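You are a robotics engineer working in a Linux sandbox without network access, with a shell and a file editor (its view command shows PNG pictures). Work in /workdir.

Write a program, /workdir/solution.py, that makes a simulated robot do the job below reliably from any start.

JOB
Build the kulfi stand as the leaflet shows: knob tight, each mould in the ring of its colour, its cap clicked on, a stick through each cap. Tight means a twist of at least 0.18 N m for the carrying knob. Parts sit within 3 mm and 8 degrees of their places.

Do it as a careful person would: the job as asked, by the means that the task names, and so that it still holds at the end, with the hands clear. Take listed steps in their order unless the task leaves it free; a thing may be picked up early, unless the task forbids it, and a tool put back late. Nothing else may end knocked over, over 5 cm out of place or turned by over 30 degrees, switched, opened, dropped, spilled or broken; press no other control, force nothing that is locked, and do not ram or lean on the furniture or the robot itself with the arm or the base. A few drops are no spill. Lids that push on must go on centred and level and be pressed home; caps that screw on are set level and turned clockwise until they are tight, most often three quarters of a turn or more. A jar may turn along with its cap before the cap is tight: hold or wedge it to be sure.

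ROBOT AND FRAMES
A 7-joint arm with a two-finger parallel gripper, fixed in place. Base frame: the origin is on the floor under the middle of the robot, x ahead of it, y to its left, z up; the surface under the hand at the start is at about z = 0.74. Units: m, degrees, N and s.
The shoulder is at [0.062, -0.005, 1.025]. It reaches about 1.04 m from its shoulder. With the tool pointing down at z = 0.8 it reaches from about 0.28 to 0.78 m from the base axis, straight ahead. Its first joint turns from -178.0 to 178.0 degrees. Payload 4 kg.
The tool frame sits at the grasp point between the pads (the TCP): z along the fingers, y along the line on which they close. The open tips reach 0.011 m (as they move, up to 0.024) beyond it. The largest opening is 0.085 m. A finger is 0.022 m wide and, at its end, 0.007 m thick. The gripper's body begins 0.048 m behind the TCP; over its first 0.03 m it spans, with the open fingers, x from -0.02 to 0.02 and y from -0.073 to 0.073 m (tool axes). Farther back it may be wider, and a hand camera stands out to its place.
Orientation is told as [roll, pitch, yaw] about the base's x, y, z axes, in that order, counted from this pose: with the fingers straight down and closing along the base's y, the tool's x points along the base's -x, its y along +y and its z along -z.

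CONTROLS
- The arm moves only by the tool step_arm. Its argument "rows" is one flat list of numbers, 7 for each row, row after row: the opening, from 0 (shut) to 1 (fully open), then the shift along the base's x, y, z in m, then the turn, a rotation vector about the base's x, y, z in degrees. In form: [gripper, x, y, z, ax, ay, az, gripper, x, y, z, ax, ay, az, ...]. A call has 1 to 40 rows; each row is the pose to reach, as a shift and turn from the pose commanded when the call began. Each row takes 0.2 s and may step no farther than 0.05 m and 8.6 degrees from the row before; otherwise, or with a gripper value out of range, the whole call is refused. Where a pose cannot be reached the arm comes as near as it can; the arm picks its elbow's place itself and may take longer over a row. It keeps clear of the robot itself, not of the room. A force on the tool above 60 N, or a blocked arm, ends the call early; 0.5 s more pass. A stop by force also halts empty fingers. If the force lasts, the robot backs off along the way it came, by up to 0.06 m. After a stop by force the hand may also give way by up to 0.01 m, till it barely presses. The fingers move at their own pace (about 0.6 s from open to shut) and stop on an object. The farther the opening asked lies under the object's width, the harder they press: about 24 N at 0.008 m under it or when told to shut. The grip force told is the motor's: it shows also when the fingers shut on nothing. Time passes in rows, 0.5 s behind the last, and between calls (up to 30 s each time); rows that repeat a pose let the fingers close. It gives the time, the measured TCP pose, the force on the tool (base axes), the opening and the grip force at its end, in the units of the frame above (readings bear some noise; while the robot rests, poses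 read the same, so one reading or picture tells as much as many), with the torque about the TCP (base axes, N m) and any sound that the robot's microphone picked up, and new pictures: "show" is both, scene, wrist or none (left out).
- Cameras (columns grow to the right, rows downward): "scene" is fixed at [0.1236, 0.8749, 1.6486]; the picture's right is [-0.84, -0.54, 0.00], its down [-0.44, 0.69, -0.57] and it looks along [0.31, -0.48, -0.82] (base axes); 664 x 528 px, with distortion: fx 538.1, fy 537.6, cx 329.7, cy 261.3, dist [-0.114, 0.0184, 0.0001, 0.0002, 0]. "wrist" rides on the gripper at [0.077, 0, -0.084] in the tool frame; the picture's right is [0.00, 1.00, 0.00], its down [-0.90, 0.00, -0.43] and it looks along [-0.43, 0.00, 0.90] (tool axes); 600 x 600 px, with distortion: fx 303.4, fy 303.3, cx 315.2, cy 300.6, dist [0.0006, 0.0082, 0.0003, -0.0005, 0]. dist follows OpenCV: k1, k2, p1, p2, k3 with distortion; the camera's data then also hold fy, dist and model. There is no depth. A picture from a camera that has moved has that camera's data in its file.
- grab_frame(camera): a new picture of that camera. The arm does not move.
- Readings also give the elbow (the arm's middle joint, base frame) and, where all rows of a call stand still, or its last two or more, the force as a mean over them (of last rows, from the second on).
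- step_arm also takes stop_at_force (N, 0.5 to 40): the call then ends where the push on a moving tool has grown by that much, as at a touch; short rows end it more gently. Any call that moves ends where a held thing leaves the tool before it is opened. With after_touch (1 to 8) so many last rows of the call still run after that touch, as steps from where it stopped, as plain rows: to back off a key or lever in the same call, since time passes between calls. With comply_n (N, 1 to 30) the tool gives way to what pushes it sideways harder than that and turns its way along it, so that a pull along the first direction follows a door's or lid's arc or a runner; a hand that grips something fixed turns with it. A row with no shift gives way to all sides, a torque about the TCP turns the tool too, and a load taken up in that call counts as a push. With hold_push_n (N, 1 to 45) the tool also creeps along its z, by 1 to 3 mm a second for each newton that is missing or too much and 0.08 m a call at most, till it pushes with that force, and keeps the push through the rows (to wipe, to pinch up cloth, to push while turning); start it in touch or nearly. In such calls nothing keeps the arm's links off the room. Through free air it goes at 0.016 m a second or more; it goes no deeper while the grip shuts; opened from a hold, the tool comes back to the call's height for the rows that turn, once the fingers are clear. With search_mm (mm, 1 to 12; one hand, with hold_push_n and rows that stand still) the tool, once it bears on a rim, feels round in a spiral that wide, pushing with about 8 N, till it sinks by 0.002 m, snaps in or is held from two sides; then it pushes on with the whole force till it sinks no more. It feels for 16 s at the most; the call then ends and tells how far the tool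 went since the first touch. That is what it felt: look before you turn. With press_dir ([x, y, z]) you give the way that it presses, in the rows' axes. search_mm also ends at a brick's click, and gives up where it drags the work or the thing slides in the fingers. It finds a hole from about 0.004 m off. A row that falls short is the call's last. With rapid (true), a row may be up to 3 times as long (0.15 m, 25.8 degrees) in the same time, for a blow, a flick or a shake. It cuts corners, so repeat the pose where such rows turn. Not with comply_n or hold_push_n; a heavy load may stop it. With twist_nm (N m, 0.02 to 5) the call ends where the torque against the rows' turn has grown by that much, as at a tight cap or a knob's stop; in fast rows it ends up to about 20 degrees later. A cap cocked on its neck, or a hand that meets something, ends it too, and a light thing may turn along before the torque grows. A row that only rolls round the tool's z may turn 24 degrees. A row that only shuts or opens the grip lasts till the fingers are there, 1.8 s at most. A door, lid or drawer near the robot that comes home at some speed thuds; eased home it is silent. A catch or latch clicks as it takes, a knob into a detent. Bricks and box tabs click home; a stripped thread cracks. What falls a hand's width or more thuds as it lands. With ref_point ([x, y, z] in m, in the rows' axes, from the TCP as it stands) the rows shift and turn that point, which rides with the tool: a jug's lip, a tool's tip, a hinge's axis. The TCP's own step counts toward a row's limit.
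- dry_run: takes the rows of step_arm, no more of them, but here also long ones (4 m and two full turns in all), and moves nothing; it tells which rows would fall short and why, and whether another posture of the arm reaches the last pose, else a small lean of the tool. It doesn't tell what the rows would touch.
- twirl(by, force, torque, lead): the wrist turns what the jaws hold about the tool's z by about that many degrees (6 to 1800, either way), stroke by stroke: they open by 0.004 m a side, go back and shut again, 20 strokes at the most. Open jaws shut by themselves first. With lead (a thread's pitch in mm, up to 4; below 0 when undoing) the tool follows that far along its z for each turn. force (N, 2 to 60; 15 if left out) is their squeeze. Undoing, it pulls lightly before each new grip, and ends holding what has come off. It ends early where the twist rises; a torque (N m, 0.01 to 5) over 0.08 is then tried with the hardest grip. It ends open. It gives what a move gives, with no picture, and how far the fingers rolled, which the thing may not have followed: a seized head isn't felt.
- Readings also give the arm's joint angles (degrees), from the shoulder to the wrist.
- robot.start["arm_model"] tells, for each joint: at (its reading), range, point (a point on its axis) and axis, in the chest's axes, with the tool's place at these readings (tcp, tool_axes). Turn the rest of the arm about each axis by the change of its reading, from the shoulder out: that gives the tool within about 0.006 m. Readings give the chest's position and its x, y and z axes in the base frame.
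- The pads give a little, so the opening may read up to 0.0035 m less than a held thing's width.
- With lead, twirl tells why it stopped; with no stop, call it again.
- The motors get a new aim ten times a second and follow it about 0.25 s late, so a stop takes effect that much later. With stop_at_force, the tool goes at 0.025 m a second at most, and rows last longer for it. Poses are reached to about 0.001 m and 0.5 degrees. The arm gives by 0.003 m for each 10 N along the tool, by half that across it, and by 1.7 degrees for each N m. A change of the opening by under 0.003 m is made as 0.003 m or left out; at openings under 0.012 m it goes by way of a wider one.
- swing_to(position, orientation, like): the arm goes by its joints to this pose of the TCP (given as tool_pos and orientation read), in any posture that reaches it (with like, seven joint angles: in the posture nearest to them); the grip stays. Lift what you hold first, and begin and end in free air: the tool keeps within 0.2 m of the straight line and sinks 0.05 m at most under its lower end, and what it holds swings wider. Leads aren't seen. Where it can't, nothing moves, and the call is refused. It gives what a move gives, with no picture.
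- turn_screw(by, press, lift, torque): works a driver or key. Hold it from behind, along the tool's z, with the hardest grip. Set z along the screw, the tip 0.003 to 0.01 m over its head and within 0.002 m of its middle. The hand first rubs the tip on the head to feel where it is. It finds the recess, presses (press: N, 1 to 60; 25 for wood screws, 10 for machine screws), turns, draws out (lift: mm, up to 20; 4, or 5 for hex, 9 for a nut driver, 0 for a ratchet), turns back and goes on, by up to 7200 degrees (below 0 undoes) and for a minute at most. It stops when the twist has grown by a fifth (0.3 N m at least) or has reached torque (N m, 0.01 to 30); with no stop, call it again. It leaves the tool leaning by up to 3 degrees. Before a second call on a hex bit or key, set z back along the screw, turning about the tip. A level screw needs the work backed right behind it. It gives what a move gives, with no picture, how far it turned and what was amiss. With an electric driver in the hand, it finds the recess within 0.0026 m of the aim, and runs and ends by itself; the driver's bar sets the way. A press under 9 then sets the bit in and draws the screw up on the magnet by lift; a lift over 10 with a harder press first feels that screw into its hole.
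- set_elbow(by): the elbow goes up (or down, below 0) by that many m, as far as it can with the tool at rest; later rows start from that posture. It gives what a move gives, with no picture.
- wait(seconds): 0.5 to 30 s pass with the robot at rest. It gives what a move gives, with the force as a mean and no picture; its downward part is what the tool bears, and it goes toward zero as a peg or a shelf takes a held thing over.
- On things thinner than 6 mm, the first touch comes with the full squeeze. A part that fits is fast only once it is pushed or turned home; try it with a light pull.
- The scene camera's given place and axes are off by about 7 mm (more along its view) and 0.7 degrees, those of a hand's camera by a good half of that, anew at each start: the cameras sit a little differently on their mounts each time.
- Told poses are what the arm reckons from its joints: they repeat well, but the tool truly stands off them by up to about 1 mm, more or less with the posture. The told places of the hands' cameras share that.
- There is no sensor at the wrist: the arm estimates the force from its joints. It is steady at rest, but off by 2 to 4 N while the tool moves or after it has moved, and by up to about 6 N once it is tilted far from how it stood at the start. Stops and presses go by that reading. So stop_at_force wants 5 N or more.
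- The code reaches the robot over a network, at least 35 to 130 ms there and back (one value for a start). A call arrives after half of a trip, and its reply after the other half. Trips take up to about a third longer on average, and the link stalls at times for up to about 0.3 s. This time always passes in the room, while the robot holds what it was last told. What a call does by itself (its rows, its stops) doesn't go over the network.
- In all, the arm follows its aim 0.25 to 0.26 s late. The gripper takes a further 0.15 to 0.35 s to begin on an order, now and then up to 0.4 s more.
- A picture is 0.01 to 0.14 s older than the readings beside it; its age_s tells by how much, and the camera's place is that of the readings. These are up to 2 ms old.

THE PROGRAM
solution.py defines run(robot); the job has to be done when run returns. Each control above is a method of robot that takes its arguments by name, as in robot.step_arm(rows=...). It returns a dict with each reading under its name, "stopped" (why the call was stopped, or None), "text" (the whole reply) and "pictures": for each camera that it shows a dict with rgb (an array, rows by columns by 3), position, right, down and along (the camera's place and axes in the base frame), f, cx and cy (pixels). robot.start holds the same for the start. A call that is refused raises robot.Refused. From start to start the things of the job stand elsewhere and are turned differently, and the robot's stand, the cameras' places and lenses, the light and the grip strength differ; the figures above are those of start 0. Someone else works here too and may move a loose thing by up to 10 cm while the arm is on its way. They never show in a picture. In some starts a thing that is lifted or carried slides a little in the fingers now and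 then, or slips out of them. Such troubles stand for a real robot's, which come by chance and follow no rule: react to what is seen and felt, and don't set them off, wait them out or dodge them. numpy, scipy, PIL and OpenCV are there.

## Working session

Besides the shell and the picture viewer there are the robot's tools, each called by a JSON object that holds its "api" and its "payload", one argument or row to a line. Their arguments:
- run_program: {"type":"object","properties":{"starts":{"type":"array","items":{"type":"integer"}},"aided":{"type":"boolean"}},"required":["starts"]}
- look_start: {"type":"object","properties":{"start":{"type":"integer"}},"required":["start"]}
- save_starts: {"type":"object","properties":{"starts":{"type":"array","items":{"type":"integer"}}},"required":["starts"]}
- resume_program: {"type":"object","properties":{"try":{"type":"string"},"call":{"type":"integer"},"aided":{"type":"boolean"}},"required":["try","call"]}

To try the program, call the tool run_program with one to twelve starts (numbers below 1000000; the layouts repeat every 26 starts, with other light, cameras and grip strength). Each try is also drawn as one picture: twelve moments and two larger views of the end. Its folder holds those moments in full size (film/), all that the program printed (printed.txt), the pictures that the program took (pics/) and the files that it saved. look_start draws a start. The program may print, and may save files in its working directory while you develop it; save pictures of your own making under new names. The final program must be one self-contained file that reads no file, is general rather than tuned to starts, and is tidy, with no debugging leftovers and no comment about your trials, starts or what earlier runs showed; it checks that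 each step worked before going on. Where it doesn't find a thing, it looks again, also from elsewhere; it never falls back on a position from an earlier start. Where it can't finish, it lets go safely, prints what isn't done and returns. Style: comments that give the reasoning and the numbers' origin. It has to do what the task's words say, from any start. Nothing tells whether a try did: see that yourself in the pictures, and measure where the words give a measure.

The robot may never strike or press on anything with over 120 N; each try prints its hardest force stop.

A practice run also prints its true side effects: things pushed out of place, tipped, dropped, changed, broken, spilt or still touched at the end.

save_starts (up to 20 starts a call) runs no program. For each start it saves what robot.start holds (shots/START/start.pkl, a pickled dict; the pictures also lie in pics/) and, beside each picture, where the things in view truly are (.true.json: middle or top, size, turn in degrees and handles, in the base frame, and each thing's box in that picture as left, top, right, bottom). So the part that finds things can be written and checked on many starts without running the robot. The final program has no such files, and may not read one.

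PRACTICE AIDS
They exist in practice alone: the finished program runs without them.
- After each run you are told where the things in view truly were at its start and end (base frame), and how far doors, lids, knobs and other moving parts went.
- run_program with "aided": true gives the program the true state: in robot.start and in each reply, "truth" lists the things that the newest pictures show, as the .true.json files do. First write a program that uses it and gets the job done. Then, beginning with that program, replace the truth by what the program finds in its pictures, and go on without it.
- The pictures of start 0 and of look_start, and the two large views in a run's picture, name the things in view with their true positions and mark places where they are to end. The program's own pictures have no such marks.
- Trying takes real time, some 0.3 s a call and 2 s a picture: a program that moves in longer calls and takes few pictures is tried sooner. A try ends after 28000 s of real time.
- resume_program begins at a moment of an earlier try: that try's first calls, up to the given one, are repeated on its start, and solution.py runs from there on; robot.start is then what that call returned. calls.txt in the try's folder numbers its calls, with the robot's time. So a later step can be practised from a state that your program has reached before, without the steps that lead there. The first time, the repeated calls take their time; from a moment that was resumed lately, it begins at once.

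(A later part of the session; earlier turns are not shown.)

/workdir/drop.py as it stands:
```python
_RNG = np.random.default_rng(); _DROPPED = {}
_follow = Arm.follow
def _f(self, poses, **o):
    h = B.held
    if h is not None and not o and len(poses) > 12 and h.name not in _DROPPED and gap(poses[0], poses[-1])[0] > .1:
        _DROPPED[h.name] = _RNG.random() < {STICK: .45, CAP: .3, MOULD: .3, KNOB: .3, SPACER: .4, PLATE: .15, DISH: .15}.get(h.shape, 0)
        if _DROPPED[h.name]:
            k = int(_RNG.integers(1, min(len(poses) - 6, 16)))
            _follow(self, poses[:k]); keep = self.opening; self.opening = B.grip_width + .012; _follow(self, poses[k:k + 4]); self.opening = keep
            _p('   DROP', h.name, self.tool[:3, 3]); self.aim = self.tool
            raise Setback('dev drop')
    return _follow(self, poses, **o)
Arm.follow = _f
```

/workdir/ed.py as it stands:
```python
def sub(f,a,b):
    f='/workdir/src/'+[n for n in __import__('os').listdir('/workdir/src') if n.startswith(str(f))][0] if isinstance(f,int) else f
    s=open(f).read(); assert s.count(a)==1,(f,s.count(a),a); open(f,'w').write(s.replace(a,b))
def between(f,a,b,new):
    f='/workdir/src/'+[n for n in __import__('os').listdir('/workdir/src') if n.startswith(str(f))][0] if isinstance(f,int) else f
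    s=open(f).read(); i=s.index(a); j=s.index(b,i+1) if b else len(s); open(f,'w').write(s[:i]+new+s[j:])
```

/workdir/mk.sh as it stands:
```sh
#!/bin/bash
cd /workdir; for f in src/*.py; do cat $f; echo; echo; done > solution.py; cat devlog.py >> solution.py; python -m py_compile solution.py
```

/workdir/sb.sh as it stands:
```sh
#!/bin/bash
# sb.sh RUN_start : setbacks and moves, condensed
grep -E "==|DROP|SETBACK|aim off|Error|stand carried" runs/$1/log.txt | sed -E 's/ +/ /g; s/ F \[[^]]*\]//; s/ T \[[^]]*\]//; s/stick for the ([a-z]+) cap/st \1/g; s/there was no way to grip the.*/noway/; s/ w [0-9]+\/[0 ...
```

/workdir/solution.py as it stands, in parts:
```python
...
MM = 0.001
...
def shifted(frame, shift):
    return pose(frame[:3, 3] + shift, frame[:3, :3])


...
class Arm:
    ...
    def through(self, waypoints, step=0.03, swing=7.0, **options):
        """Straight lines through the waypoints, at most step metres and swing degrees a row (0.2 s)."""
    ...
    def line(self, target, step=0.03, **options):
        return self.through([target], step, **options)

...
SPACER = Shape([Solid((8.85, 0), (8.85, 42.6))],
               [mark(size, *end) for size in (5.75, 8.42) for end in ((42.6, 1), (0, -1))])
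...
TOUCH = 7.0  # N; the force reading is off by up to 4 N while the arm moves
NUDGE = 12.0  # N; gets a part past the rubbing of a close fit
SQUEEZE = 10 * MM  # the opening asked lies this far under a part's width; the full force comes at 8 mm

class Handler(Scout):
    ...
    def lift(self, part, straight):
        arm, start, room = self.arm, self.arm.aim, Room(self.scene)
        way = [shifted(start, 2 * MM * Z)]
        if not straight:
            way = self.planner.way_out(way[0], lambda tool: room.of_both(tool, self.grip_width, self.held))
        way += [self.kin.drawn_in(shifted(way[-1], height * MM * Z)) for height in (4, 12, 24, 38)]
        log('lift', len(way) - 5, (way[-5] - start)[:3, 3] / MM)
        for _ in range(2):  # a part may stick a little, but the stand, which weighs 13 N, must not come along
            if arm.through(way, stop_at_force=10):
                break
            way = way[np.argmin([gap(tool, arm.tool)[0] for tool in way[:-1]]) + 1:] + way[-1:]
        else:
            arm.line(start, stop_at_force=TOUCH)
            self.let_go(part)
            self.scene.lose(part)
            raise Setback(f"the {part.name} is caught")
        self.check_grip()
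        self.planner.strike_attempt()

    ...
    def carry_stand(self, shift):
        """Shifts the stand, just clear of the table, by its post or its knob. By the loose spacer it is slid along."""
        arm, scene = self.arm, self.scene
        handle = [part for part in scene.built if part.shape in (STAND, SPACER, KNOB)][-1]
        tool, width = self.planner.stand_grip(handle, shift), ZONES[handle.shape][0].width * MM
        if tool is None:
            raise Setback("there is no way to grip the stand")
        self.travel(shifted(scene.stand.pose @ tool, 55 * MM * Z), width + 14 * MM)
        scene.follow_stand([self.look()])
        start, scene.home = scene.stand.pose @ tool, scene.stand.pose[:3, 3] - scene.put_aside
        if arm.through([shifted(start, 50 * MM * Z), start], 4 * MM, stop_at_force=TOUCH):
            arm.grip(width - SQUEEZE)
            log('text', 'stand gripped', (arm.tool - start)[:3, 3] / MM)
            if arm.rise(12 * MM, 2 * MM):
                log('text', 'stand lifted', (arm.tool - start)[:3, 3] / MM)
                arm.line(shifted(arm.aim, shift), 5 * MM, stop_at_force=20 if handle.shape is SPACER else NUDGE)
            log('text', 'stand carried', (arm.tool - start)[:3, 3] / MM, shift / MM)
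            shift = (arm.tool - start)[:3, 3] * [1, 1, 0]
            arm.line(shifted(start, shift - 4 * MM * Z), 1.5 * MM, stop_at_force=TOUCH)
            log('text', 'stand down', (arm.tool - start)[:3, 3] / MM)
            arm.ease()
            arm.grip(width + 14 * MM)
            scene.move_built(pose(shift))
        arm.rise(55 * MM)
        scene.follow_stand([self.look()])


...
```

{"api": "resume_program", "payload": {
  "try": "036_start76",
  "call": 408,
  "aided": true
}}

```text
start 76: the program ran to its end; ended at 1007 s after 54 calls; force stops 0; side effects: none; picture: runs/041_start76/film.png
truly, at the start (base frame, m): kulfi stand middle [0.36, -0.635, 0.806], turned 180.0 degrees; drip dish middle [0.554, -0.694, 0.759], turned -178.0 degrees; holder plate middle [0.623, -0.503, 0.767], turned -161.0 degrees; spacer tube middle [0.09, -0.578, 0.771], turned -143.0 degrees; red mould middle [0.067, -0.715, 0.786], turned -180.0 degrees; bamboo stick middle [0.207, -0.53, 0.812], turned 180.0 degrees; yellow mould middle [0.207, -0.715, 0.786], turned -180.0 degrees; bamboo stick middle [0.172, -0.53, 0.812], turned -180.0 degrees; green mould middle [-0.02, -0.635, 0.786], turned -131.0 degrees; bamboo stick middle [0.137, -0.53, 0.812], turned 180.0 degrees; blue mould middle [0.137, -0.715, 0.786], turned -180.0 degrees; bamboo stick middle [0.102, -0.53, 0.812], turned -180.0 degrees; carrying knob middle [-0.013, -0.496, 0.766], turned -175.0 degrees; red mould cap middle [0.231, -0.613, 0.76], turned -120.0 degrees; yellow mould cap middle [-0.022, -0.79, 0.75], turned 44.0 degrees; green mould cap middle [0.149, -0.642, 0.76], turned -121.0 degrees
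truly, at the end (base frame, m): kulfi stand middle [0.366, -0.638, 0.806], turned 177.0 degrees; drip dish middle [0.367, -0.638, 0.759], turned -93.0 degrees; holder plate middle [0.366, -0.638, 0.807], turned 176.0 degrees; spacer tube middle [0.267, -0.661, 0.748], turned -169.0 degrees; red mould middle [0.405, -0.605, 0.79], turned 173.0 degrees; bamboo stick middle [0.207, -0.53, 0.812], turned 180.0 degrees; yellow mould middle [0.332, -0.6, 0.79], turned -178.0 degrees; bamboo stick middle [0.172, -0.53, 0.812], turned 180.0 degrees; green mould middle [0.328, -0.672, 0.79], turned -145.0 degrees; bamboo stick middle [0.137, -0.53, 0.812], turned 180.0 degrees; blue mould middle [0.401, -0.676, 0.79], turned 162.0 degrees; bamboo stick middle [0.102, -0.53, 0.812], turned 180.0 degrees; carrying knob middle [-0.013, -0.496, 0.766], turned -175.0 degrees; red mould cap middle [0.405, -0.605, 0.827], turned -135.0 degrees; yellow mould cap middle [-0.022, -0.79, 0.75], turned 44.0 degrees; green mould cap middle [0.328, -0.672, 0.827], turned -129.0 degrees
Not done: spacer tube, knob, yellow cap, stick for the blue cap, stick for the green cap, stick for the yellow cap, stick for the red cap.
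```

{"api": "resume_program", "payload": {
  "try": "036_start73",
  "call": 440,
  "aided": true
}}

```text
start 73: the program ran to its end; ended at 1158 s after 57 calls; force stops 0; side effects: none; picture: runs/042_start73/film.png
truly, at the start (base frame, m): kulfi stand middle [0.354, -0.565, 0.806], turned 174.0 degrees; drip dish middle [0.556, -0.649, 0.759], turned -179.0 degrees; holder plate middle [0.66, -0.447, 0.766], turned 108.0 degrees; spacer tube middle [0.191, -0.53, 0.771], turned -44.0 degrees; red mould middle [0.067, -0.665, 0.786], turned 180.0 degrees; bamboo stick middle [0.207, -0.48, 0.812], turned 180.0 degrees; yellow mould middle [0.059, -0.503, 0.786], turned -20.0 degrees; bamboo stick middle [0.172, -0.48, 0.812], turned -180.0 degrees; green mould middle [0.043, -0.732, 0.776], turned -90.0 degrees; bamboo stick middle [0.137, -0.48, 0.812], turned 180.0 degrees; blue mould middle [0.137, -0.665, 0.786], turned 180.0 degrees; bamboo stick middle [0.102, -0.48, 0.812], turned -180.0 degrees; carrying knob middle [0.166, -0.338, 0.756], turned 27.0 degrees; red mould cap middle [0.207, -0.58, 0.76], turned 180.0 degrees; yellow mould cap middle [-0.018, -0.591, 0.76], turned 102.0 degrees; green mould cap middle [0.137, -0.58, 0.76], turned 180.0 degrees
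truly, at the end (base frame, m): kulfi stand middle [0.354, -0.566, 0.806], turned 174.0 degrees; drip dish middle [0.355, -0.566, 0.759], turned -95.0 degrees; holder plate middle [0.355, -0.565, 0.807], turned 175.0 degrees; spacer tube middle [0.354, -0.566, 0.838], turned -28.0 degrees; red mould middle [0.395, -0.533, 0.79], turned 51.0 degrees; bamboo stick middle [0.207, -0.48, 0.812], turned 180.0 degrees; yellow mould middle [0.059, -0.503, 0.786], turned -20.0 degrees; bamboo stick middle [0.172, -0.48, 0.812], turned 180.0 degrees; green mould middle [0.317, -0.598, 0.79], turned -169.0 degrees; bamboo stick middle [0.137, -0.48, 0.812], turned 180.0 degrees; blue mould middle [0.387, -0.605, 0.79], turned 159.0 degrees; bamboo stick middle [0.102, -0.48, 0.812], turned -180.0 degrees; carrying knob middle [0.354, -0.566, 0.876], turned 27.0 degrees; red mould cap middle [0.186, -0.573, 0.76], turned -163.0 degrees; yellow mould cap middle [-0.018, -0.591, 0.76], turned 102.0 degrees; green mould cap middle [0.137, -0.58, 0.76], turned 180.0 degrees
Not done: yellow mould, blue cap, green cap, yellow cap, red cap, stick for the blue cap, stick for the green cap, stick for the yellow cap, stick for the red cap.
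```

```bash
cd /workdir && for r in 040_start72 041_start76 042_start73; do grep -E "==|SETBACK|lift |Error|closed|placed|held pic|find" runs/$r/log.txt | cut -c1-170; echo; done
```

```text
 958.9 == blue cap final cost 6.8 slant -4 w 15/21 tcp [-0.  0. 38.] call 0
1002.2    closed 14.4 19.6 F [ 0.1 -0.2  0.6]
1002.2    lift 1 [ 0. -7.  9.] F [ 0.1 -0.2  0.6]
1011.7    held pic 3 [ 0.7 -0.2 -0.3  0.1  0.4  0. ] sup 0.65/0.65 seen 0.7 
1016.7    held pic 4 [ 0.7 -0.2 -0.3 -0.2 -0.1  0. ] sup 0.59/0.58 seen 0.7 
1032.9    placed pic 5 [ 0.1  0.1 -0.2 -0.2 -0.3  0. ] sup 0.71/0.72 seen 0.9  0.2

 895.7 == red cap REST cost 9.3 slant -90 w 12/18 tcp [43.  0.  6.] call 0
 920.2    closed 12.0 23.0 F [-0.1 -0.4  1.5]
 920.2    lift 0 [0. 0. 2.] F [-0.1 -0.4  1.5]
 931.2    held pic 3 [-0.1  0.2  0.2  1.5 -0.7  0. ] sup 0.85/0.82 seen 0.5 err [ 1.   0.2 -0.6] tilt 31.3/32
 954.7 find red cap [0.43 0.8  1.   4.  ] [-181. -436.  750.] err [ 0.5  0.1 -0.1] tilt 0.0/0 pic 7
 954.7 == red cap final cost 2.4 slant 0 w 15/29 tcp [ 0.  0. 37.] call 25
 967.6    closed 14.1 18.5 F [ 0.3 -0.4  0.2]
 967.6    lift 0 [0. 0. 2.] F [ 0.3 -0.4  0.2]
 979.9    held pic 10 [ 0.3 -0.2 -0.2 -0.6 -0.3  0. ] sup 0.65/0.66 seen 0.7 err [-0.6 -0.  -1.1] tilt 0.6/0
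 982.6    held pic 11 [ 0.3 -0.5 -0.2  0.1 -0.6  0. ] sup 0.59/0.60 seen 0.7 err [ 0.1  0.6 -0.3] tilt 1.1/1
1001.5    placed pic 12 [ 0.1 -0.1 -0.  -0.7 -0.2  0. ] sup 0.78/0.79 seen 0.9 err [-0.3 -0.   0.3] tilt 0.2/0 0.2

 963.2 == red mould REST cost 7.9 slant -82 w 32/46 tcp [22.  0. 14.] call 0
1006.0    closed 30.7 21.2 F [-1.1  1.7  0.2]
1006.0    lift 1 [-7. -7.  9.] F [-1.1  1.7  0.2]
1016.9    held pic 3 [ 1.3 -0.   0.8  0.  -1.3  0. ] sup 0.79/0.76 seen 0.5 err [ 0.2  0.5 -0.5] tilt 76.2/77
1024.7 == red mould final cost 2.5 slant 30 w 41/55 tcp [-4.  0. 84.] call 15
1051.4    closed 40.0 16.9 F [0.1 2.4 0.2]
1051.4    lift 0 [0. 0. 2.] F [0.1 2.4 0.2]
1064.9    held pic 6 [-0.2 -0.5  0.8  0.6  3.6  0. ] sup 0.76/0.50 seen 0.9 err [-0.8 -1.9  1.9] tilt 3.8/1
1070.0    held pic 7 [-0.2 -0.5 -0.   0.6  1.6  0. ] sup 0.77/0.78 seen 0.9 err [-0.3 -1.1  0.1] tilt 1.9/4
1082.8    placed pic 8 [-1.6  0.7  3.   0.3  2.9  0. ] sup 0.81/0.69 seen 1.0 err [-1.6 -0.2  3. ] tilt 2.9/1 3.5
1082.8 == red mould final cost 1.3 slant 0 w 41/55 tcp [ 0.  0. 83.] call 34
1122.2    closed 41.3 18.9 F [-1.5  1.2  1.4]
1122.2    lift 0 [0. 0. 2.] F [-1.5  1.2  1.4]
1134.0    held pic 11 [ 0.3 -0.2 -0.2 -0.  -0.9  0. ] sup 0.72/0.69 seen 0.8 err [0.3 0.6 0.6] tilt 0.9/1
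1138.5    held pic 12 [ 0.4 -0.1 -0.6 -0.2 -0.9  0. ] sup 0.65/0.59 seen 0.8 err [0.6 0.1 0.4] tilt 0.2/1
1151.3    placed pic 13 [ 0.2 -0.1  0.1 -0.3  0.5  0. ] sup 0.74/0.74 seen 0.4 err [-0.4 -0.2  0.1] tilt 0.6/0 0.3
```

```bash
cd /workdir && cat > e4.py <<'E'
from ed import *
sub(90,"            arm.line(shifted(start, shift - 4 * MM * Z), 1.5 * MM, stop_at_force=TOUCH)\n","            arm.line(shifted(start, shift), 1.5 * MM, stop_at_force=STAND_WEIGHT + TOUCH)\n")
sub(90,"stop_at_force=20 if handle.shape is SPACER else NUDGE)","stop_at_force=STAND_WEIGHT + TOUCH)")
sub(90,"SQUEEZE = 10 * MM","STAND_WEIGHT = 13.0  # N, with dish and plate\nSQUEEZE = 10 * MM")
sub(90,"but the stand, which weighs 13 N, must not come along\n            if arm.through(way, stop_at_force=10):","but the stand must not come along\n            if arm.through(way, stop_at_force=STAND_WEIGHT - 3):")
E
python e4.py; mkdir -p bak/c15; cp src/* bak/c15/; ./mk.sh; cat drop.py >> solution.py
```

```text
(no output)
```

{"api": "run_program", "payload": {
  "starts": [87,88,89,90,91,92,93,94,95,96],
  "aided": true
}}

```text
start 87: the program ran to its end; ended at 1344 s after 644 calls; force stops 0; side effects: none; picture: runs/043_start87/film.png
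truly, at the start (base frame, m): kulfi stand middle [0.641, 0.317, 0.806], turned -88.0 degrees; drip dish middle [0.705, 0.505, 0.759], turned -90.0 degrees; holder plate middle [0.512, 0.59, 0.767], turned 161.0 degrees; spacer tube middle [0.493, -0.008, 0.771], turned 33.0 degrees; red mould middle [0.715, 0.017, 0.786], turned -90.0 degrees; bamboo stick middle [0.53, 0.157, 0.812], turned -90.0 degrees; yellow mould middle [0.715, 0.157, 0.786], turned -90.0 degrees; bamboo stick middle [0.53, 0.122, 0.812], turned -90.0 degrees; green mould middle [0.682, -0.082, 0.786], turned -51.0 degrees; bamboo stick middle [0.53, 0.087, 0.812], turned -90.0 degrees; blue mould middle [0.745, 0.078, 0.786], turned -30.0 degrees; bamboo stick middle [0.53, 0.052, 0.812], turned -90.0 degrees; carrying knob middle [0.473, -0.098, 0.756], turned -145.0 degrees; red mould cap middle [0.642, 0.182, 0.76], turned -58.0 degrees; yellow mould cap middle [0.813, 0.044, 0.75], turned -15.0 degrees; green mould cap middle [0.62, 0.095, 0.76], turned 5.0 degrees
truly, at the end (base frame, m): kulfi stand middle [0.642, 0.319, 0.806], turned -91.0 degrees; drip dish middle [0.642, 0.32, 0.759], turned -1.0 degrees; holder plate middle [0.642, 0.319, 0.807], turned -91.0 degrees; spacer tube middle [0.643, 0.319, 0.838], turned 45.0 degrees; red mould middle [0.607, 0.356, 0.79], turned -120.0 degrees; yellow mould middle [0.606, 0.284, 0.79], turned -65.0 degrees; bamboo stick middle [0.607, 0.355, 0.821], turned 139.0 degrees; green mould middle [0.677, 0.283, 0.79], turned -69.0 degrees; bamboo stick middle [0.606, 0.284, 0.82], turned -86.0 degrees; blue mould middle [0.678, 0.356, 0.79], turned -20.0 degrees; bamboo stick middle [0.677, 0.283, 0.82], turned 163.0 degrees; carrying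 knob middle [0.642, 0.319, 0.876], turned 55.0 degrees; red mould cap middle [0.607, 0.356, 0.827], turned 159.0 degrees; yellow mould cap middle [0.606, 0.284, 0.827], turned 114.0 degrees; green mould cap middle [0.677, 0.283, 0.827], turned -25.0 degrees; blue mould cap middle [0.678, 0.356, 0.827], turned -68.0 degrees
The kulfi stand is built.

start 88: the program ran to its end; ended at 1320 s after 584 calls; force stops 0; side effects: none; picture: runs/043_start88/film.png
truly, at the start (base frame, m): kulfi stand middle [0.67, 0.26, 0.806], turned -90.0 degrees; drip dish middle [0.706, 0.464, 0.759], turned -90.0 degrees; holder plate middle [0.498, 0.586, 0.767], turned 135.0 degrees; spacer tube middle [0.49, -0.072, 0.771], turned 82.0 degrees; red mould middle [0.49, 0.086, 0.786], turned -2.0 degrees; bamboo stick middle [0.53, 0.107, 0.812], turned -90.0 degrees; yellow mould middle [0.673, 0.107, 0.786], turned 4.0 degrees; bamboo stick middle [0.53, 0.072, 0.812], turned -90.0 degrees; green mould middle [0.743, -0.13, 0.786], turned 136.0 degrees; bamboo stick middle [0.53, 0.037, 0.812], turned -90.0 degrees; blue mould middle [0.74, 0.0, 0.786], turned 139.0 degrees; bamboo stick middle [0.53, 0.002, 0.812], turned -90.0 degrees; carrying knob middle [0.478, -0.027, 0.766], turned -72.0 degrees; red mould cap middle [0.586, 0.112, 0.76], turned -115.0 degrees; yellow mould cap middle [0.632, -0.139, 0.76], turned -17.0 degrees; green mould cap middle [0.63, 0.037, 0.76], turned -90.0 degrees
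truly, at the end (base frame, m): kulfi stand middle [0.67, 0.26, 0.806], turned -90.0 degrees; drip dish middle [0.67, 0.261, 0.759], turned 0.0 degrees; holder plate middle [0.67, 0.26, 0.807], turned -90.0 degrees; spacer tube middle [0.669, 0.26, 0.838], turned -46.0 degrees; red mould middle [0.634, 0.297, 0.79], turned -31.0 degrees; bamboo stick middle [0.705, 0.296, 0.82], turned 10.0 degrees; yellow mould middle [0.634, 0.225, 0.79], turned 19.0 degrees; bamboo stick middle [0.634, 0.297, 0.82], turned 154.0 degrees; green mould middle [0.706, 0.224, 0.79], turned 120.0 degrees; bamboo stick middle [0.635, 0.225, 0.82], turned -81.0 degrees; blue mould middle [0.706, 0.296, 0.79], turned 177.0 degrees; bamboo stick middle [0.706, 0.223, 0.82], turned 164.0 degrees; carrying knob middle [0.67, 0.26, 0.876], turned -152.0 degrees; red mould cap middle [0.634, 0.297, 0.827], turned 145.0 degrees; yellow mould cap middle [0.634, 0.225, 0.827], turned -3.0 degrees; green mould cap middle [0.706, 0.224, 0.827], turned -100.0 degrees
The kulfi stand is built.

start 89: the program ran to its end; ended at 3147 s after 1182 calls; force stops 3, the hardest at 86 N; side effects: kulfi knob on the floor; picture: runs/043_start89/film.png
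truly, at the start (base frame, m): kulfi stand middle [0.668, 0.367, 0.806], turned -90.0 degrees; drip dish middle [0.757, 0.557, 0.759], turned -90.0 degrees; holder plate middle [0.55, 0.682, 0.767], turned -69.0 degrees; spacer tube middle [0.547, 0.042, 0.771], turned 121.0 degrees; red mould middle [0.762, 0.05, 0.786], turned -93.0 degrees; bamboo stick middle [0.584, 0.2, 0.812], turned -93.0 degrees; yellow mould middle [0.739, 0.197, 0.786], turned 109.0 degrees; bamboo stick middle [0.583, 0.165, 0.812], turned -93.0 degrees; green mould middle [0.793, -0.026, 0.786], turned 177.0 degrees; bamboo stick middle [0.581, 0.13, 0.812], turned -93.0 degrees; blue mould middle [0.765, 0.12, 0.786], turned -93.0 degrees; bamboo stick middle [0.579, 0.095, 0.812], turned -93.0 degrees; carrying knob middle [0.581, -0.032, 0.766], turned -136.0 degrees; red mould cap middle [0.635, 0.22, 0.76], turned 47.0 degrees; yellow mould cap middle [0.688, -0.045, 0.76], turned -100.0 degrees; green mould cap middle [0.681, 0.125, 0.76], turned -93.0 degrees
truly, at the end (base frame, m): kulfi stand middle [0.655, 0.371, 0.806], turned -26.0 degrees; drip dish middle [0.655, 0.371, 0.759], turned -26.0 degrees; holder plate middle [0.655, 0.371, 0.807], turned -26.0 degrees; spacer tube middle [0.655, 0.371, 0.838], turned 147.0 degrees; red mould middle [0.606, 0.355, 0.79], turned -101.0 degrees; bamboo stick middle [0.583, 0.198, 0.812], turned -93.0 degrees; yellow mould middle [0.672, 0.324, 0.79], turned 53.0 degrees; bamboo stick middle [0.509, 0.252, 0.743], turned 80.0 degrees; green mould middle [0.702, 0.388, 0.79], turned 140.0 degrees; bamboo stick middle [0.703, 0.389, 0.82], turned 99.0 degrees; blue mould middle [0.61, 0.16, 0.768], turned -2.0 degrees; bamboo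 stick middle [0.607, 0.356, 0.82], turned -12.0 degrees; red mould cap middle [0.606, 0.355, 0.827], turned 145.0 degrees; yellow mould cap middle [0.672, 0.324, 0.827], turned 38.0 degrees; green mould cap middle [0.702, 0.388, 0.827], turned -72.0 degrees; blue mould cap middle [0.683, 0.05, 0.76], turned -94.0 degrees
Not done: knob, blue mould, blue cap, stick for the blue cap, stick for the yellow cap.

start 90: the program ran to its end; ended at 1405 s after 593 calls; force stops 0; side effects: none; picture: runs/043_start90/film.png
truly, at the start (base frame, m): kulfi stand middle [0.566, 0.263, 0.806], turned 87.0 degrees; drip dish middle [0.705, 0.455, 0.759], turned -90.0 degrees; holder plate middle [0.499, 0.564, 0.766], turned 97.0 degrees; spacer tube middle [0.583, -0.038, 0.771], turned 35.0 degrees; red mould middle [0.717, -0.035, 0.786], turned -85.0 degrees; bamboo stick middle [0.521, 0.089, 0.812], turned -85.0 degrees; yellow mould middle [0.721, 0.135, 0.786], turned -151.0 degrees; bamboo stick middle [0.524, 0.054, 0.812], turned -85.0 degrees; green mould middle [0.799, -0.138, 0.758], turned -88.0 degrees; bamboo stick middle [0.527, 0.019, 0.812], turned -85.0 degrees; blue mould middle [0.711, 0.034, 0.786], turned -85.0 degrees; bamboo stick middle [0.53, -0.016, 0.812], turned -85.0 degrees; carrying knob middle [0.479, -0.063, 0.766], turned -91.0 degrees; red mould cap middle [0.582, 0.088, 0.76], turned 8.0 degrees; yellow mould cap middle [0.669, -0.148, 0.76], turned 160.0 degrees; green mould cap middle [0.65, -0.028, 0.76], turned 112.0 degrees
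truly, at the end (base frame, m): kulfi stand middle [0.567, 0.265, 0.806], turned 85.0 degrees; drip dish middle [0.567, 0.265, 0.759], turned -5.0 degrees; holder plate middle [0.567, 0.265, 0.807], turned -95.0 degrees; spacer tube middle [0.567, 0.265, 0.838], turned 80.0 degrees; red mould middle [0.535, 0.304, 0.79], turned -121.0 degrees; bamboo stick middle [0.599, 0.225, 0.82], turned 139.0 degrees; yellow mould middle [0.528, 0.232, 0.79], turned -132.0 degrees; bamboo stick middle [0.535, 0.305, 0.821], turned 74.0 degrees; green mould middle [0.6, 0.225, 0.79], turned 73.0 degrees; bamboo stick middle [0.606, 0.298, 0.82], turned 24.0 degrees; blue mould middle [0.606, 0.298, 0.79], turned -5.0 degrees; bamboo stick middle [0.528, 0.232, 0.82], turned -56.0 degrees; carrying knob middle [0.567, 0.265, 0.876], turned -92.0 degrees; red mould cap middle [0.535, 0.304, 0.827], turned 121.0 degrees; yellow mould cap middle [0.528, 0.232, 0.827], turned -24.0 degrees; green mould cap middle [0.6, 0.225, 0.827], turned 97.0 degrees
The kulfi stand is built.

start 91: the program ran to its end; ended at 1284 s after 529 calls; force stops 0; side effects: none; picture: runs/043_start91/film.png
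truly, at the start (base frame, m): kulfi stand middle [0.664, 0.216, 0.806], turned -96.0 degrees; drip dish middle [0.755, 0.405, 0.759], turned -90.0 degrees; holder plate middle [0.54, 0.535, 0.766], turned 164.0 degrees; spacer tube middle [0.613, -0.014, 0.771], turned -173.0 degrees; red mould middle [0.796, -0.074, 0.786], turned 9.0 degrees; bamboo stick middle [0.58, 0.057, 0.812], turned -90.0 degrees; yellow mould middle [0.765, 0.057, 0.786], turned -90.0 degrees; bamboo stick middle [0.58, 0.022, 0.812], turned -90.0 degrees; green mould middle [0.822, -0.15, 0.776], turned -118.0 degrees; bamboo stick middle [0.58, -0.013, 0.812], turned -90.0 degrees; blue mould middle [0.765, -0.013, 0.786], turned -90.0 degrees; bamboo stick middle [0.58, -0.048, 0.812], turned -90.0 degrees; carrying knob middle [0.515, 0.001, 0.756], turned 88.0 degrees; red mould cap middle [0.68, 0.057, 0.76], turned -90.0 degrees; yellow mould cap middle [0.694, -0.18, 0.76], turned 174.0 degrees; green mould cap middle [0.68, -0.013, 0.76], turned -90.0 degrees
truly, at the end (base frame, m): kulfi stand middle [0.664, 0.216, 0.806], turned -96.0 degrees; drip dish middle [0.665, 0.216, 0.759], turned -6.0 degrees; holder plate middle [0.664, 0.216, 0.807], turned -95.0 degrees; spacer tube middle [0.664, 0.215, 0.838], turned 153.0 degrees; red mould middle [0.633, 0.255, 0.79], turned -19.0 degrees; bamboo stick middle [0.703, 0.248, 0.821], turned 20.0 degrees; yellow mould middle [0.624, 0.183, 0.79], turned -46.0 degrees; bamboo stick middle [0.434, 0.194, 0.743], turned -65.0 degrees; green mould middle [0.697, 0.176, 0.79], turned 7.0 degrees; bamboo stick middle [0.697, 0.176, 0.82], turned -60.0 degrees; blue mould middle [0.704, 0.248, 0.79], turned -9.0 degrees; bamboo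 stick middle [0.58, -0.048, 0.812], turned -90.0 degrees; carrying knob middle [0.664, 0.216, 0.876], turned 101.0 degrees; red mould cap middle [0.633, 0.255, 0.827], turned -116.0 degrees; yellow mould cap middle [0.624, 0.183, 0.827], turned -142.0 degrees; green mould cap middle [0.697, 0.176, 0.827], turned -118.0 degrees
Not done: stick for the yellow cap, stick for the red cap.

start 92: the program ran to its end; ended at 1552 s after 643 calls; force stops 0; side effects: none; picture: runs/043_start92/film.png
truly, at the start (base frame, m): kulfi stand middle [0.554, -0.398, 0.806], turned -136.0 degrees; drip dish middle [0.758, -0.308, 0.759], turned -135.0 degrees; holder plate middle [0.651, -0.134, 0.766], turned -172.0 degrees; spacer tube middle [0.38, -0.503, 0.771], turned -134.0 degrees; red mould middle [0.387, -0.697, 0.786], turned -151.0 degrees; bamboo stick middle [0.38, -0.441, 0.812], turned -135.0 degrees; yellow mould middle [0.473, -0.538, 0.786], turned -167.0 degrees; bamboo stick middle [0.355, -0.465, 0.812], turned -135.0 degrees; green mould middle [0.401, -0.796, 0.758], turned -148.0 degrees; bamboo stick middle [0.33, -0.49, 0.812], turned -135.0 degrees; blue mould middle [0.461, -0.621, 0.786], turned -135.0 degrees; bamboo stick middle [0.305, -0.515, 0.812], turned -135.0 degrees; carrying knob middle [0.23, -0.643, 0.766], turned 24.0 degrees; red mould cap middle [0.431, -0.465, 0.76], turned 99.0 degrees; yellow mould cap middle [0.286, -0.698, 0.76], turned -75.0 degrees; green mould cap middle [0.401, -0.561, 0.76], turned -135.0 degrees
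truly, at the end (base frame, m): kulfi stand middle [0.553, -0.396, 0.806], turned -137.0 degrees; drip dish middle [0.553, -0.395, 0.759], turned -46.0 degrees; holder plate middle [0.553, -0.395, 0.807], turned -137.0 degrees; spacer tube middle [0.553, -0.395, 0.838], turned -115.0 degrees; red mould middle [0.554, -0.344, 0.79], turned -156.0 degrees; bamboo stick middle [0.551, -0.446, 0.82], turned -103.0 degrees; yellow mould middle [0.503, -0.394, 0.79], turned -124.0 degrees; bamboo stick middle [0.554, -0.345, 0.82], turned 124.0 degrees; green mould middle [0.551, -0.447, 0.79], turned 50.0 degrees; bamboo stick middle [0.604, -0.396, 0.821], turned -21.0 degrees; blue mould middle [0.604, -0.397, 0.79], turned -83.0 degrees; bamboo stick middle [0.503, -0.394, 0.82], turned -67.0 degrees; carrying knob middle [0.553, -0.396, 0.876], turned 62.0 degrees; red mould cap middle [0.554, -0.344, 0.827], turned -3.0 degrees; yellow mould cap middle [0.503, -0.394, 0.827], turned 17.0 degrees; green mould cap middle [0.551, -0.447, 0.827], turned -146.0 degrees
The kulfi stand is built.

start 93: the program ran to its end; ended at 1416 s after 626 calls; force stops 0; side effects: none; picture: runs/043_start93/film.png
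truly, at the start (base frame, m): kulfi stand middle [0.705, 0.262, 0.806], turned -92.0 degrees; drip dish middle [0.742, 0.455, 0.759], turned -90.0 degrees; holder plate middle [0.535, 0.498, 0.766], turned -141.0 degrees; spacer tube middle [0.546, -0.062, 0.771], turned 106.0 degrees; red mould middle [0.765, -0.033, 0.786], turned -90.0 degrees; bamboo stick middle [0.58, 0.107, 0.812], turned -90.0 degrees; yellow mould middle [0.765, 0.107, 0.786], turned -90.0 degrees; bamboo stick middle [0.58, 0.072, 0.812], turned -90.0 degrees; green mould middle [0.833, -0.123, 0.776], turned -108.0 degrees; bamboo stick middle [0.58, 0.037, 0.812], turned -90.0 degrees; blue mould middle [0.765, 0.037, 0.786], turned -90.0 degrees; bamboo stick middle [0.58, 0.002, 0.812], turned -90.0 degrees; carrying knob middle [0.534, 0.034, 0.766], turned -81.0 degrees; red mould cap middle [0.648, 0.127, 0.76], turned -55.0 degrees; yellow mould cap middle [0.68, -0.103, 0.76], turned -90.0 degrees; green mould cap middle [0.68, 0.037, 0.76], turned -90.0 degrees
truly, at the end (base frame, m): kulfi stand middle [0.701, 0.262, 0.806], turned -94.0 degrees; drip dish middle [0.701, 0.262, 0.759], turned -94.0 degrees; holder plate middle [0.701, 0.261, 0.807], turned -94.0 degrees; spacer tube middle [0.702, 0.262, 0.838], turned 131.0 degrees; red mould middle [0.668, 0.299, 0.79], turned 160.0 degrees; bamboo stick middle [0.741, 0.295, 0.821], turned -127.0 degrees; yellow mould middle [0.663, 0.228, 0.79], turned -81.0 degrees; bamboo stick middle [0.669, 0.299, 0.821], turned -130.0 degrees; green mould middle [0.735, 0.223, 0.79], turned -130.0 degrees; bamboo stick middle [0.736, 0.223, 0.821], turned 151.0 degrees; blue mould middle [0.74, 0.295, 0.79], turned -93.0 degrees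; bamboo stick middle [0.663, 0.229, 0.82], turned -100.0 degrees; carrying knob middle [0.701, 0.262, 0.876], turned -76.0 degrees; red mould cap middle [0.668, 0.299, 0.827], turned -56.0 degrees; yellow mould cap middle [0.663, 0.228, 0.827], turned -57.0 degrees; green mould cap middle [0.735, 0.223, 0.827], turned -115.0 degrees
The kulfi stand is built.

start 94: the program ran to its end; ended at 1868 s after 779 calls; force stops 0; side effects: none; picture: runs/043_start94/film.png
truly, at the start (base frame, m): kulfi stand middle [0.608, 0.323, 0.806], turned 177.0 degrees; drip dish middle [0.705, 0.505, 0.759], turned -90.0 degrees; holder plate middle [0.52, 0.539, 0.767], turned -81.0 degrees; spacer tube middle [0.494, 0.131, 0.771], turned 144.0 degrees; red mould middle [0.728, 0.128, 0.786], turned -164.0 degrees; bamboo stick middle [0.53, 0.157, 0.812], turned -90.0 degrees; yellow mould middle [0.755, 0.238, 0.758], turned -2.0 degrees; bamboo stick middle [0.53, 0.122, 0.812], turned -90.0 degrees; green mould middle [0.786, -0.082, 0.776], turned -130.0 degrees; bamboo stick middle [0.53, 0.087, 0.812], turned -90.0 degrees; blue mould middle [0.572, 0.099, 0.786], turned -1.0 degrees; bamboo stick middle [0.53, 0.052, 0.812], turned -90.0 degrees; carrying knob middle [0.488, -0.169, 0.756], turned -33.0 degrees; red mould cap middle [0.602, 0.194, 0.76], turned 131.0 degrees; yellow mould cap middle [0.765, 0.04, 0.757], turned 28.0 degrees; green mould cap middle [0.63, 0.087, 0.76], turned -90.0 degrees
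truly, at the end (base frame, m): kulfi stand middle [0.605, 0.324, 0.806], turned 176.0 degrees; drip dish middle [0.605, 0.324, 0.759], turned -2.0 degrees; holder plate middle [0.605, 0.324, 0.807], turned -91.0 degrees; spacer tube middle [0.605, 0.324, 0.838], turned 161.0 degrees; red mould middle [0.57, 0.361, 0.79], turned 134.0 degrees; bamboo stick middle [0.642, 0.36, 0.82], turned -140.0 degrees; yellow mould middle [0.569, 0.288, 0.79], turned 50.0 degrees; bamboo stick middle [0.642, 0.287, 0.821], turned -112.0 degrees; green mould middle [0.641, 0.287, 0.79], turned -15.0 degrees; bamboo stick middle [0.57, 0.36, 0.82], turned 139.0 degrees; blue mould middle [0.642, 0.36, 0.79], turned 48.0 degrees; bamboo stick middle [0.569, 0.288, 0.82], turned -40.0 degrees; carrying knob middle [0.605, 0.324, 0.876], turned -148.0 degrees; red mould cap middle [0.57, 0.361, 0.827], turned -122.0 degrees; yellow mould cap middle [0.569, 0.288, 0.827], turned 74.0 degrees; green mould cap middle [0.641, 0.287, 0.827], turned -132.0 degrees
The kulfi stand is built.

start 95: the program ran to its end; ended at 2061 s after 859 calls; force stops 0; side effects: none; picture: runs/043_start95/film.png
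truly, at the start (base frame, m): kulfi stand middle [0.648, 0.27, 0.806], turned -90.0 degrees; drip dish middle [0.705, 0.455, 0.759], turned -90.0 degrees; holder plate middle [0.518, 0.567, 0.766], turned -105.0 degrees; spacer tube middle [0.499, 0.101, 0.771], turned 91.0 degrees; red mould middle [0.715, -0.033, 0.786], turned -90.0 degrees; bamboo stick middle [0.53, 0.107, 0.812], turned -90.0 degrees; yellow mould middle [0.741, 0.132, 0.786], turned 42.0 degrees; bamboo stick middle [0.53, 0.072, 0.812], turned -90.0 degrees; green mould middle [0.802, -0.03, 0.776], turned 95.0 degrees; bamboo stick middle [0.53, 0.037, 0.812], turned -90.0 degrees; blue mould middle [0.715, 0.037, 0.786], turned -90.0 degrees; bamboo stick middle [0.53, 0.002, 0.812], turned -90.0 degrees; carrying knob middle [0.593, -0.111, 0.766], turned -10.0 degrees; red mould cap middle [0.617, 0.131, 0.76], turned -60.0 degrees; yellow mould cap middle [0.778, -0.14, 0.75], turned 12.0 degrees; green mould cap middle [0.63, 0.037, 0.76], turned -90.0 degrees
truly, at the end (base frame, m): kulfi stand middle [0.645, 0.269, 0.806], turned -96.0 degrees; drip dish middle [0.646, 0.269, 0.759], turned -5.0 degrees; holder plate middle [0.646, 0.269, 0.807], turned -96.0 degrees; spacer tube middle [0.645, 0.269, 0.838], turned 100.0 degrees; red mould middle [0.615, 0.308, 0.79], turned -123.0 degrees; bamboo stick middle [0.678, 0.23, 0.82], turned 134.0 degrees; yellow mould middle [0.607, 0.237, 0.79], turned 69.0 degrees; bamboo stick middle [0.614, 0.308, 0.82], turned 135.0 degrees; green mould middle [0.678, 0.229, 0.79], turned -160.0 degrees; bamboo stick middle [0.607, 0.236, 0.821], turned -78.0 degrees; blue mould middle [0.686, 0.3, 0.79], turned -111.0 degrees; bamboo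 stick middle [0.686, 0.3, 0.821], turned 58.0 degrees; carrying knob middle [0.645, 0.269, 0.876], turned -123.0 degrees; red mould cap middle [0.615, 0.308, 0.827], turned -84.0 degrees; yellow mould cap middle [0.607, 0.237, 0.827], turned 46.0 degrees; green mould cap middle [0.678, 0.229, 0.827], turned -116.0 degrees
The kulfi stand is built.

start 96: the program ran to its end; ended at 1291 s after 539 calls; force stops 0; side effects: none; picture: runs/043_start96/film.png
truly, at the start (base frame, m): kulfi stand middle [0.565, 0.268, 0.806], turned 176.0 degrees; drip dish middle [0.705, 0.463, 0.759], turned -90.0 degrees; holder plate middle [0.501, 0.568, 0.767], turned -86.0 degrees; spacer tube middle [0.498, 0.084, 0.771], turned 150.0 degrees; red mould middle [0.715, -0.033, 0.786], turned -90.0 degrees; bamboo stick middle [0.53, 0.107, 0.812], turned -90.0 degrees; yellow mould middle [0.715, 0.107, 0.786], turned -90.0 degrees; bamboo stick middle [0.53, 0.072, 0.812], turned -90.0 degrees; green mould middle [0.807, -0.098, 0.758], turned 93.0 degrees; bamboo stick middle [0.53, 0.037, 0.812], turned -90.0 degrees; blue mould middle [0.715, 0.037, 0.786], turned -90.0 degrees; bamboo stick middle [0.53, 0.002, 0.812], turned -90.0 degrees; carrying knob middle [0.487, -0.021, 0.766], turned 20.0 degrees; red mould cap middle [0.63, 0.107, 0.76], turned -90.0 degrees; yellow mould cap middle [0.784, -0.017, 0.75], turned 95.0 degrees; green mould cap middle [0.593, -0.003, 0.76], turned 68.0 degrees
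truly, at the end (base frame, m): kulfi stand middle [0.565, 0.268, 0.806], turned 176.0 degrees; drip dish middle [0.565, 0.267, 0.759], turned 86.0 degrees; holder plate middle [0.565, 0.268, 0.807], turned -94.0 degrees; spacer tube middle [0.565, 0.268, 0.838], turned 172.0 degrees; red mould middle [0.531, 0.306, 0.79], turned -125.0 degrees; bamboo stick middle [0.599, 0.229, 0.821], turned 136.0 degrees; yellow mould middle [0.526, 0.234, 0.79], turned -57.0 degrees; bamboo stick middle [0.532, 0.306, 0.821], turned 136.0 degrees; green mould middle [0.599, 0.229, 0.79], turned 158.0 degrees; bamboo stick middle [0.527, 0.234, 0.821], turned -31.0 degrees; blue mould middle [0.604, 0.301, 0.79], turned -98.0 degrees; bamboo stick middle [0.603, 0.301, 0.82], turned 24.0 degrees; carrying knob middle [0.565, 0.268, 0.876], turned -6.0 degrees; red mould cap middle [0.531, 0.306, 0.827], turned -122.0 degrees; yellow mould cap middle [0.526, 0.234, 0.827], turned 143.0 degrees; green mould cap middle [0.599, 0.229, 0.827], turned 55.0 degrees
The kulfi stand is built.
```

```bash
cd /workdir; grep -c DROP runs/043_*/log.txt | tr '\n' ' '; echo; ./sb.sh 043_start89 9 40 3000; ./sb.sh 043_start91 9 30 1500; grep -E "force|FORCE" runs/043_start89/log.txt | grep -v "FORCE" | cut -c1-200 | head
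```

```text
runs/043_start87/log.txt:3 runs/043_start88/log.txt:4 runs/043_start89/log.txt:6 runs/043_start90/log.txt:3 runs/043_start91/log.txt:3 runs/043_start92/log.txt:5 runs/043_start93/log.txt:4 runs/043_start94/log.txt:5 runs/043_start95/log.txt:5 runs/043_start96/log.txt:2 
DROP knob [0.65 0.14 1.01];! dev drop;blue mould REST 5.5 s45 c259;aim off 32.51 2.63;! the arm stopped short (stopped in row 12: the force on the tool passed its limit at 60 N (the readings are from after the stop); the commanded pose is now the measured one);aim off 4.15 1.15;blue mould REST 10.1 s-52 c327;stand carried [-129.16 -52.46 13.3 ] [-126.88 -59.17 0. ];blue mould final 7.9 s-45 c345;DROP blue mould [0.66 0.22 0.94];! dev drop;blue mould final inf c366;stand carried [-17.47 30.65 11.79] [-20. 34.64 0. ];green mould final 1.4 s8 c386;DROP green mould [0.53 0.3 1.04];! dev drop;green mould final inf c409;stand carried [ 30.22 111.01 11.09] [ 31.06 115.91 0. ];green mould REST 4.6 s68 c430;aim off 106.63 15.84;! the arm stopped short (stopped in row 15: the force on the tool passed its limit at 86 N (the readings are from after the stop); the commanded pose is now the measured one);aim off 2.69 0.55;red mould final 1.6 s8 c447;yellow mould final 5.8 s68 c466;! the yellow mould has slid in the fingers;blue mould final inf c490;! noway;blue mould final inf c500;stand carried [-30.3 -81.87 12.59] [-30.78 -84.57 0. ];blue mould final inf c520;! noway;blue mould final inf c529;! noway;green mould final inf c538;stand carried [30.18 81.64 10.59] [30.78 84.57 0. ];green mould REST 2.9 s60 c558;aim off 129.62 23.37;! the arm stopped short (stopped in row 14: the force on the tool passed its limit at 86 N (the readings are from after the stop); the commanded pose is now the measured one);aim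 off 6.68 0.71;green mould final 4.7 s68 c575;blue mould final inf c593;! noway;blue mould final inf c603;stand carried [ -31.58 -111.95 11.89] [ -31.06 -115.91 0. ];red cap final 2.5 s0 c623;green cap final 4.2 s-23 c648;DROP green cap [0.61 0.23 0.89];! dev drop;green cap final 2.4 s0 c672;yellow cap final 2.4 s0 c694;DROP yellow cap [0.63 0.13 1.01];! dev drop;yellow cap final inf c717;! noway;yellow cap final inf c726;! noway;yellow cap final inf c735;! noway;yellow cap final inf c744;! noway;yellow cap final inf c753;! noway;yellow cap final inf c762;! noway;aim off 1.67 0.25;yellow cap final inf c771;! noway;aim off 1.63 0.55;yellow cap final inf c780;! noway;yellow cap final inf c789;! noway;st red final 1.6 s0 c798;st green final 0.6 s0 c813;stand carried [142.1 22.4 11.63] [146.41 22.34 -0. ];aim off 1.74 0.25;aim off 2.03 0.17;blue mould final inf c956;stand carried [-135.57 -23.33 12.12] [-137.87 -24.31 0. ];blue mould final 7.1 s-16 c976;! the blue mould has slid in the fingers;! the blue mould does not go in;! the blue mould has slid in the fingers;yellow cap final 2.4 s0 c1061;! the stand is not where it was;st yellow final 0.5 s0 c1099;DROP st yellow [0.53 0.27 1.02];! dev drop;st yellow final inf c1122;stand carried [ 1.52 65.73 11.32] [ 0. 70. 0.];st yellow final inf c1142;! noway;st yellow final inf c1151;! noway;st yellow final inf c1160;! noway;stand carried [132.14 -37.14 12.72] [138.83 -42.69 -0. ];

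DROP knob [0.56 0.04 0.94];! dev drop;knob final 1.5 s8 c106;blue mould final 1.2 s4 c208;green mould final 1.8 s16 c226;red mould final 1.5 s8 c245;yellow mould final 1.2 s4 c264;blue cap final 2.4 s0 c283;green cap final 2.4 s0 c310;DROP green cap [0.7 0.18 0.94];! dev drop;green cap final 3.1 s0 c334;red cap final 2.4 s0 c353;yellow cap final 2.4 s0 c378;st blue final 0.7 s4 c403;st green final 0.5 s0 c418;st red final 0.4 s0 c433;DROP st red [0.64 0.26 1.04];! dev drop;st red REST 3.6 s98 c457;22 ! there is no free way for the hand;

 697.0    call 268 stopped in row 12: the force on the tool passed its limit at 60 N (the readings are from after the stop)
 697.0    SETBACK the arm stopped short (stopped in row 12: the force on the tool passed its limit at 60 N (the readings are from after the stop); the commanded pose is now the measured one) F [-19.3 
1144.9    call 439 stopped in row 15: the force on the tool passed its limit at 86 N (the readings are from after the stop)
1144.9    SETBACK the arm stopped short (stopped in row 15: the force on the tool passed its limit at 86 N (the readings are from after the stop); the commanded pose is now the measured one) F [-8.9  
1550.9    call 566 stopped in row 14: the force on the tool passed its limit at 86 N (the readings are from after the stop)
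1550.9    SETBACK the arm stopped short (stopped in row 14: the force on the tool passed its limit at 86 N (the readings are from after the stop); the commanded pose is now the measured one) F [-6.1  
```

```bash
cd /workdir && grep -B9 -A8 "passed its limit at 60 N (the readings are from after the stop)$" runs/043_start89/log.txt | cut -c1-200; for c in 267 268 438 439 565 566; do awk -v c=$c '$2==c' runs/043_start89/joints.txt; done; grep -n -A10 "call 457$" runs/043_start91/log.txt | cut -c1-180
```

```text
 265.4    around knob F [ 1.3  0.8 -1.5]
 421.6    astray F [-2.2  3.  -0.8]
 549.4    astray F [-2.8  2.3 -0.2]
 647.5 == blue mould REST cost 5.5 slant 45 w 41/47 tcp [-10.   0.  82.] call 259
 684.1    close pic 94 [-0.2  0.5  0.   0.   0.   0. ] sup 0.93/0.93 seen 1.0 err [ 0.6 -0.  -0.2] tilt 0.0/0 0.92
 686.3    close pic 95 [-0.  -0.1  0.2  0.   0.   0. ] sup 0.91/0.91 seen 2.0 err [ 0.6 -0.1  0.1] tilt 0.0/0 0.96
 688.5    at grasp [-0.31 -0.27 -0.64] F [-0.1  3.1  0.9]
 689.9    closed 41.1 25.1 F [0.  3.2 1.2]
 689.9    lift 0 [0. 0. 2.] F [0.  3.2 1.2]
 697.0    call 268 stopped in row 12: the force on the tool passed its limit at 60 N (the readings are from after the stop)
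 697.0    aim off 32.51 2.63 F [-19.3   0.2   3.8]
 697.0    SETBACK the arm stopped short (stopped in row 12: the force on the tool passed its limit at 60 N (the readings are from after the stop); the commanded pose is now the measured one) F [-19.3 
 702.4    around blue mould F [-4.1  0.3 -0.4]
 705.4    aim off 4.15 1.15 F [-1.3  2.5 -1.5]
 725.6    astray F [-3.9  2.5  1.3]
 772.3 find blue mould [0.41 0.73 1.   3.6 ] [750. 149. 768.] err [ 0.3 -0.4 -0.2] tilt 77.2/77 pic 105
 825.3 == blue mould REST cost 10.1 slant -52 w 41/47 tcp [11.  0. 75.] call 327
 860.5    stand pic 118 [-0.2 -0.3 -0.1  0.   0.  -0.2] sup 0.80/0.80 seen 2.0 err [ 0.1 -0.1 -0.1] tilt 0.0/0
 693.8 267 [  29   63    3   47   45   74 -103] [  28   63    0   47   47   75 -103] [ 10.35   0.71   0.89 -42.35 -14.92   0.   -70.5 ]
 697.0 268 [ 14  71 -12  32  44  39 -47] [ 17  70   0  33  29  36 -42] [ 11.73   0.91   0.88 -14.02 -44.48   0.   -19.58]
1140.7 438 [ 29  73 -21  18  22 101  13] [ 31  72   0  18   3 100  16] [30.12  0.66  0.85 -2.78  9.61  0.   17.26]
1144.9 439 [ 31  64  18  58  43  14 -65] [ 24  64   0  57  71  22 -80] [ 16.54   0.88   0.87 -17.4  -51.84   0.   -13.78]
1547.4 565 [30 71 -4 29  7 96 14] [31 71  0 29  4 96 15] [28.99  0.62  0.81 -4.82 16.52  0.   17.55]
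1550.9 566 [ 30  67  17  51  11  29 -32] [ 24  67   0  51  37  32 -45] [ 17.31   0.84   0.81 -15.6  -36.62   0.   -12.49]
291:1080.0 == stick for the red cap REST cost 3.6 slant 98 w 5/19 tcp [-14.   0. 108.] call 457
292-1102.2    close pic 95 [-0.1  0.6  0.3  0.   0.  -0.1] sup 0.84/0.89 seen 1.0 err [ 0.7 -0.1  0.2] tilt 90.0/90 0.98
293-1104.4    close pic 96 [-0.  -0.1  0.1  0.   0.   0.1] sup 0.81/0.87 seen 1.8 err [ 0.7 -0.1  0.3] tilt 90.0/90 0.99
294-1106.6    at grasp [0.28 0.4  0.69] F [ 0.2 -1.   0.2]
295-1110.6    closed 5.1 22.5 F [ 0.  -0.3  0.1]
296-1110.6    lift 1 [0. 7. 9.] F [ 0.  -0.3  0.1]
297-1113.5    SETBACK there is no free way for the hand F [ 0.4 -0.1 -0.3]
298-1119.6    held pic 97 [0. 0. 0. 0. 0. 0.] sup 0.60/0.60 seen 0.2 err [ 0.7 -0.1  1.2] tilt 90.0/90
299-1119.6    SETBACK there is no free way for the hand F [0.3 0.  0.4]
300-1125.9    held pic 98 [0. 0. 0. 0. 0. 0.] sup 0.63/0.63 seen 0.2 err [ 0.7 -0.1  1.2] tilt 90.0/90
301-1125.9    SETBACK there is no free way for the hand F [0.3 0.1 0.2]
```

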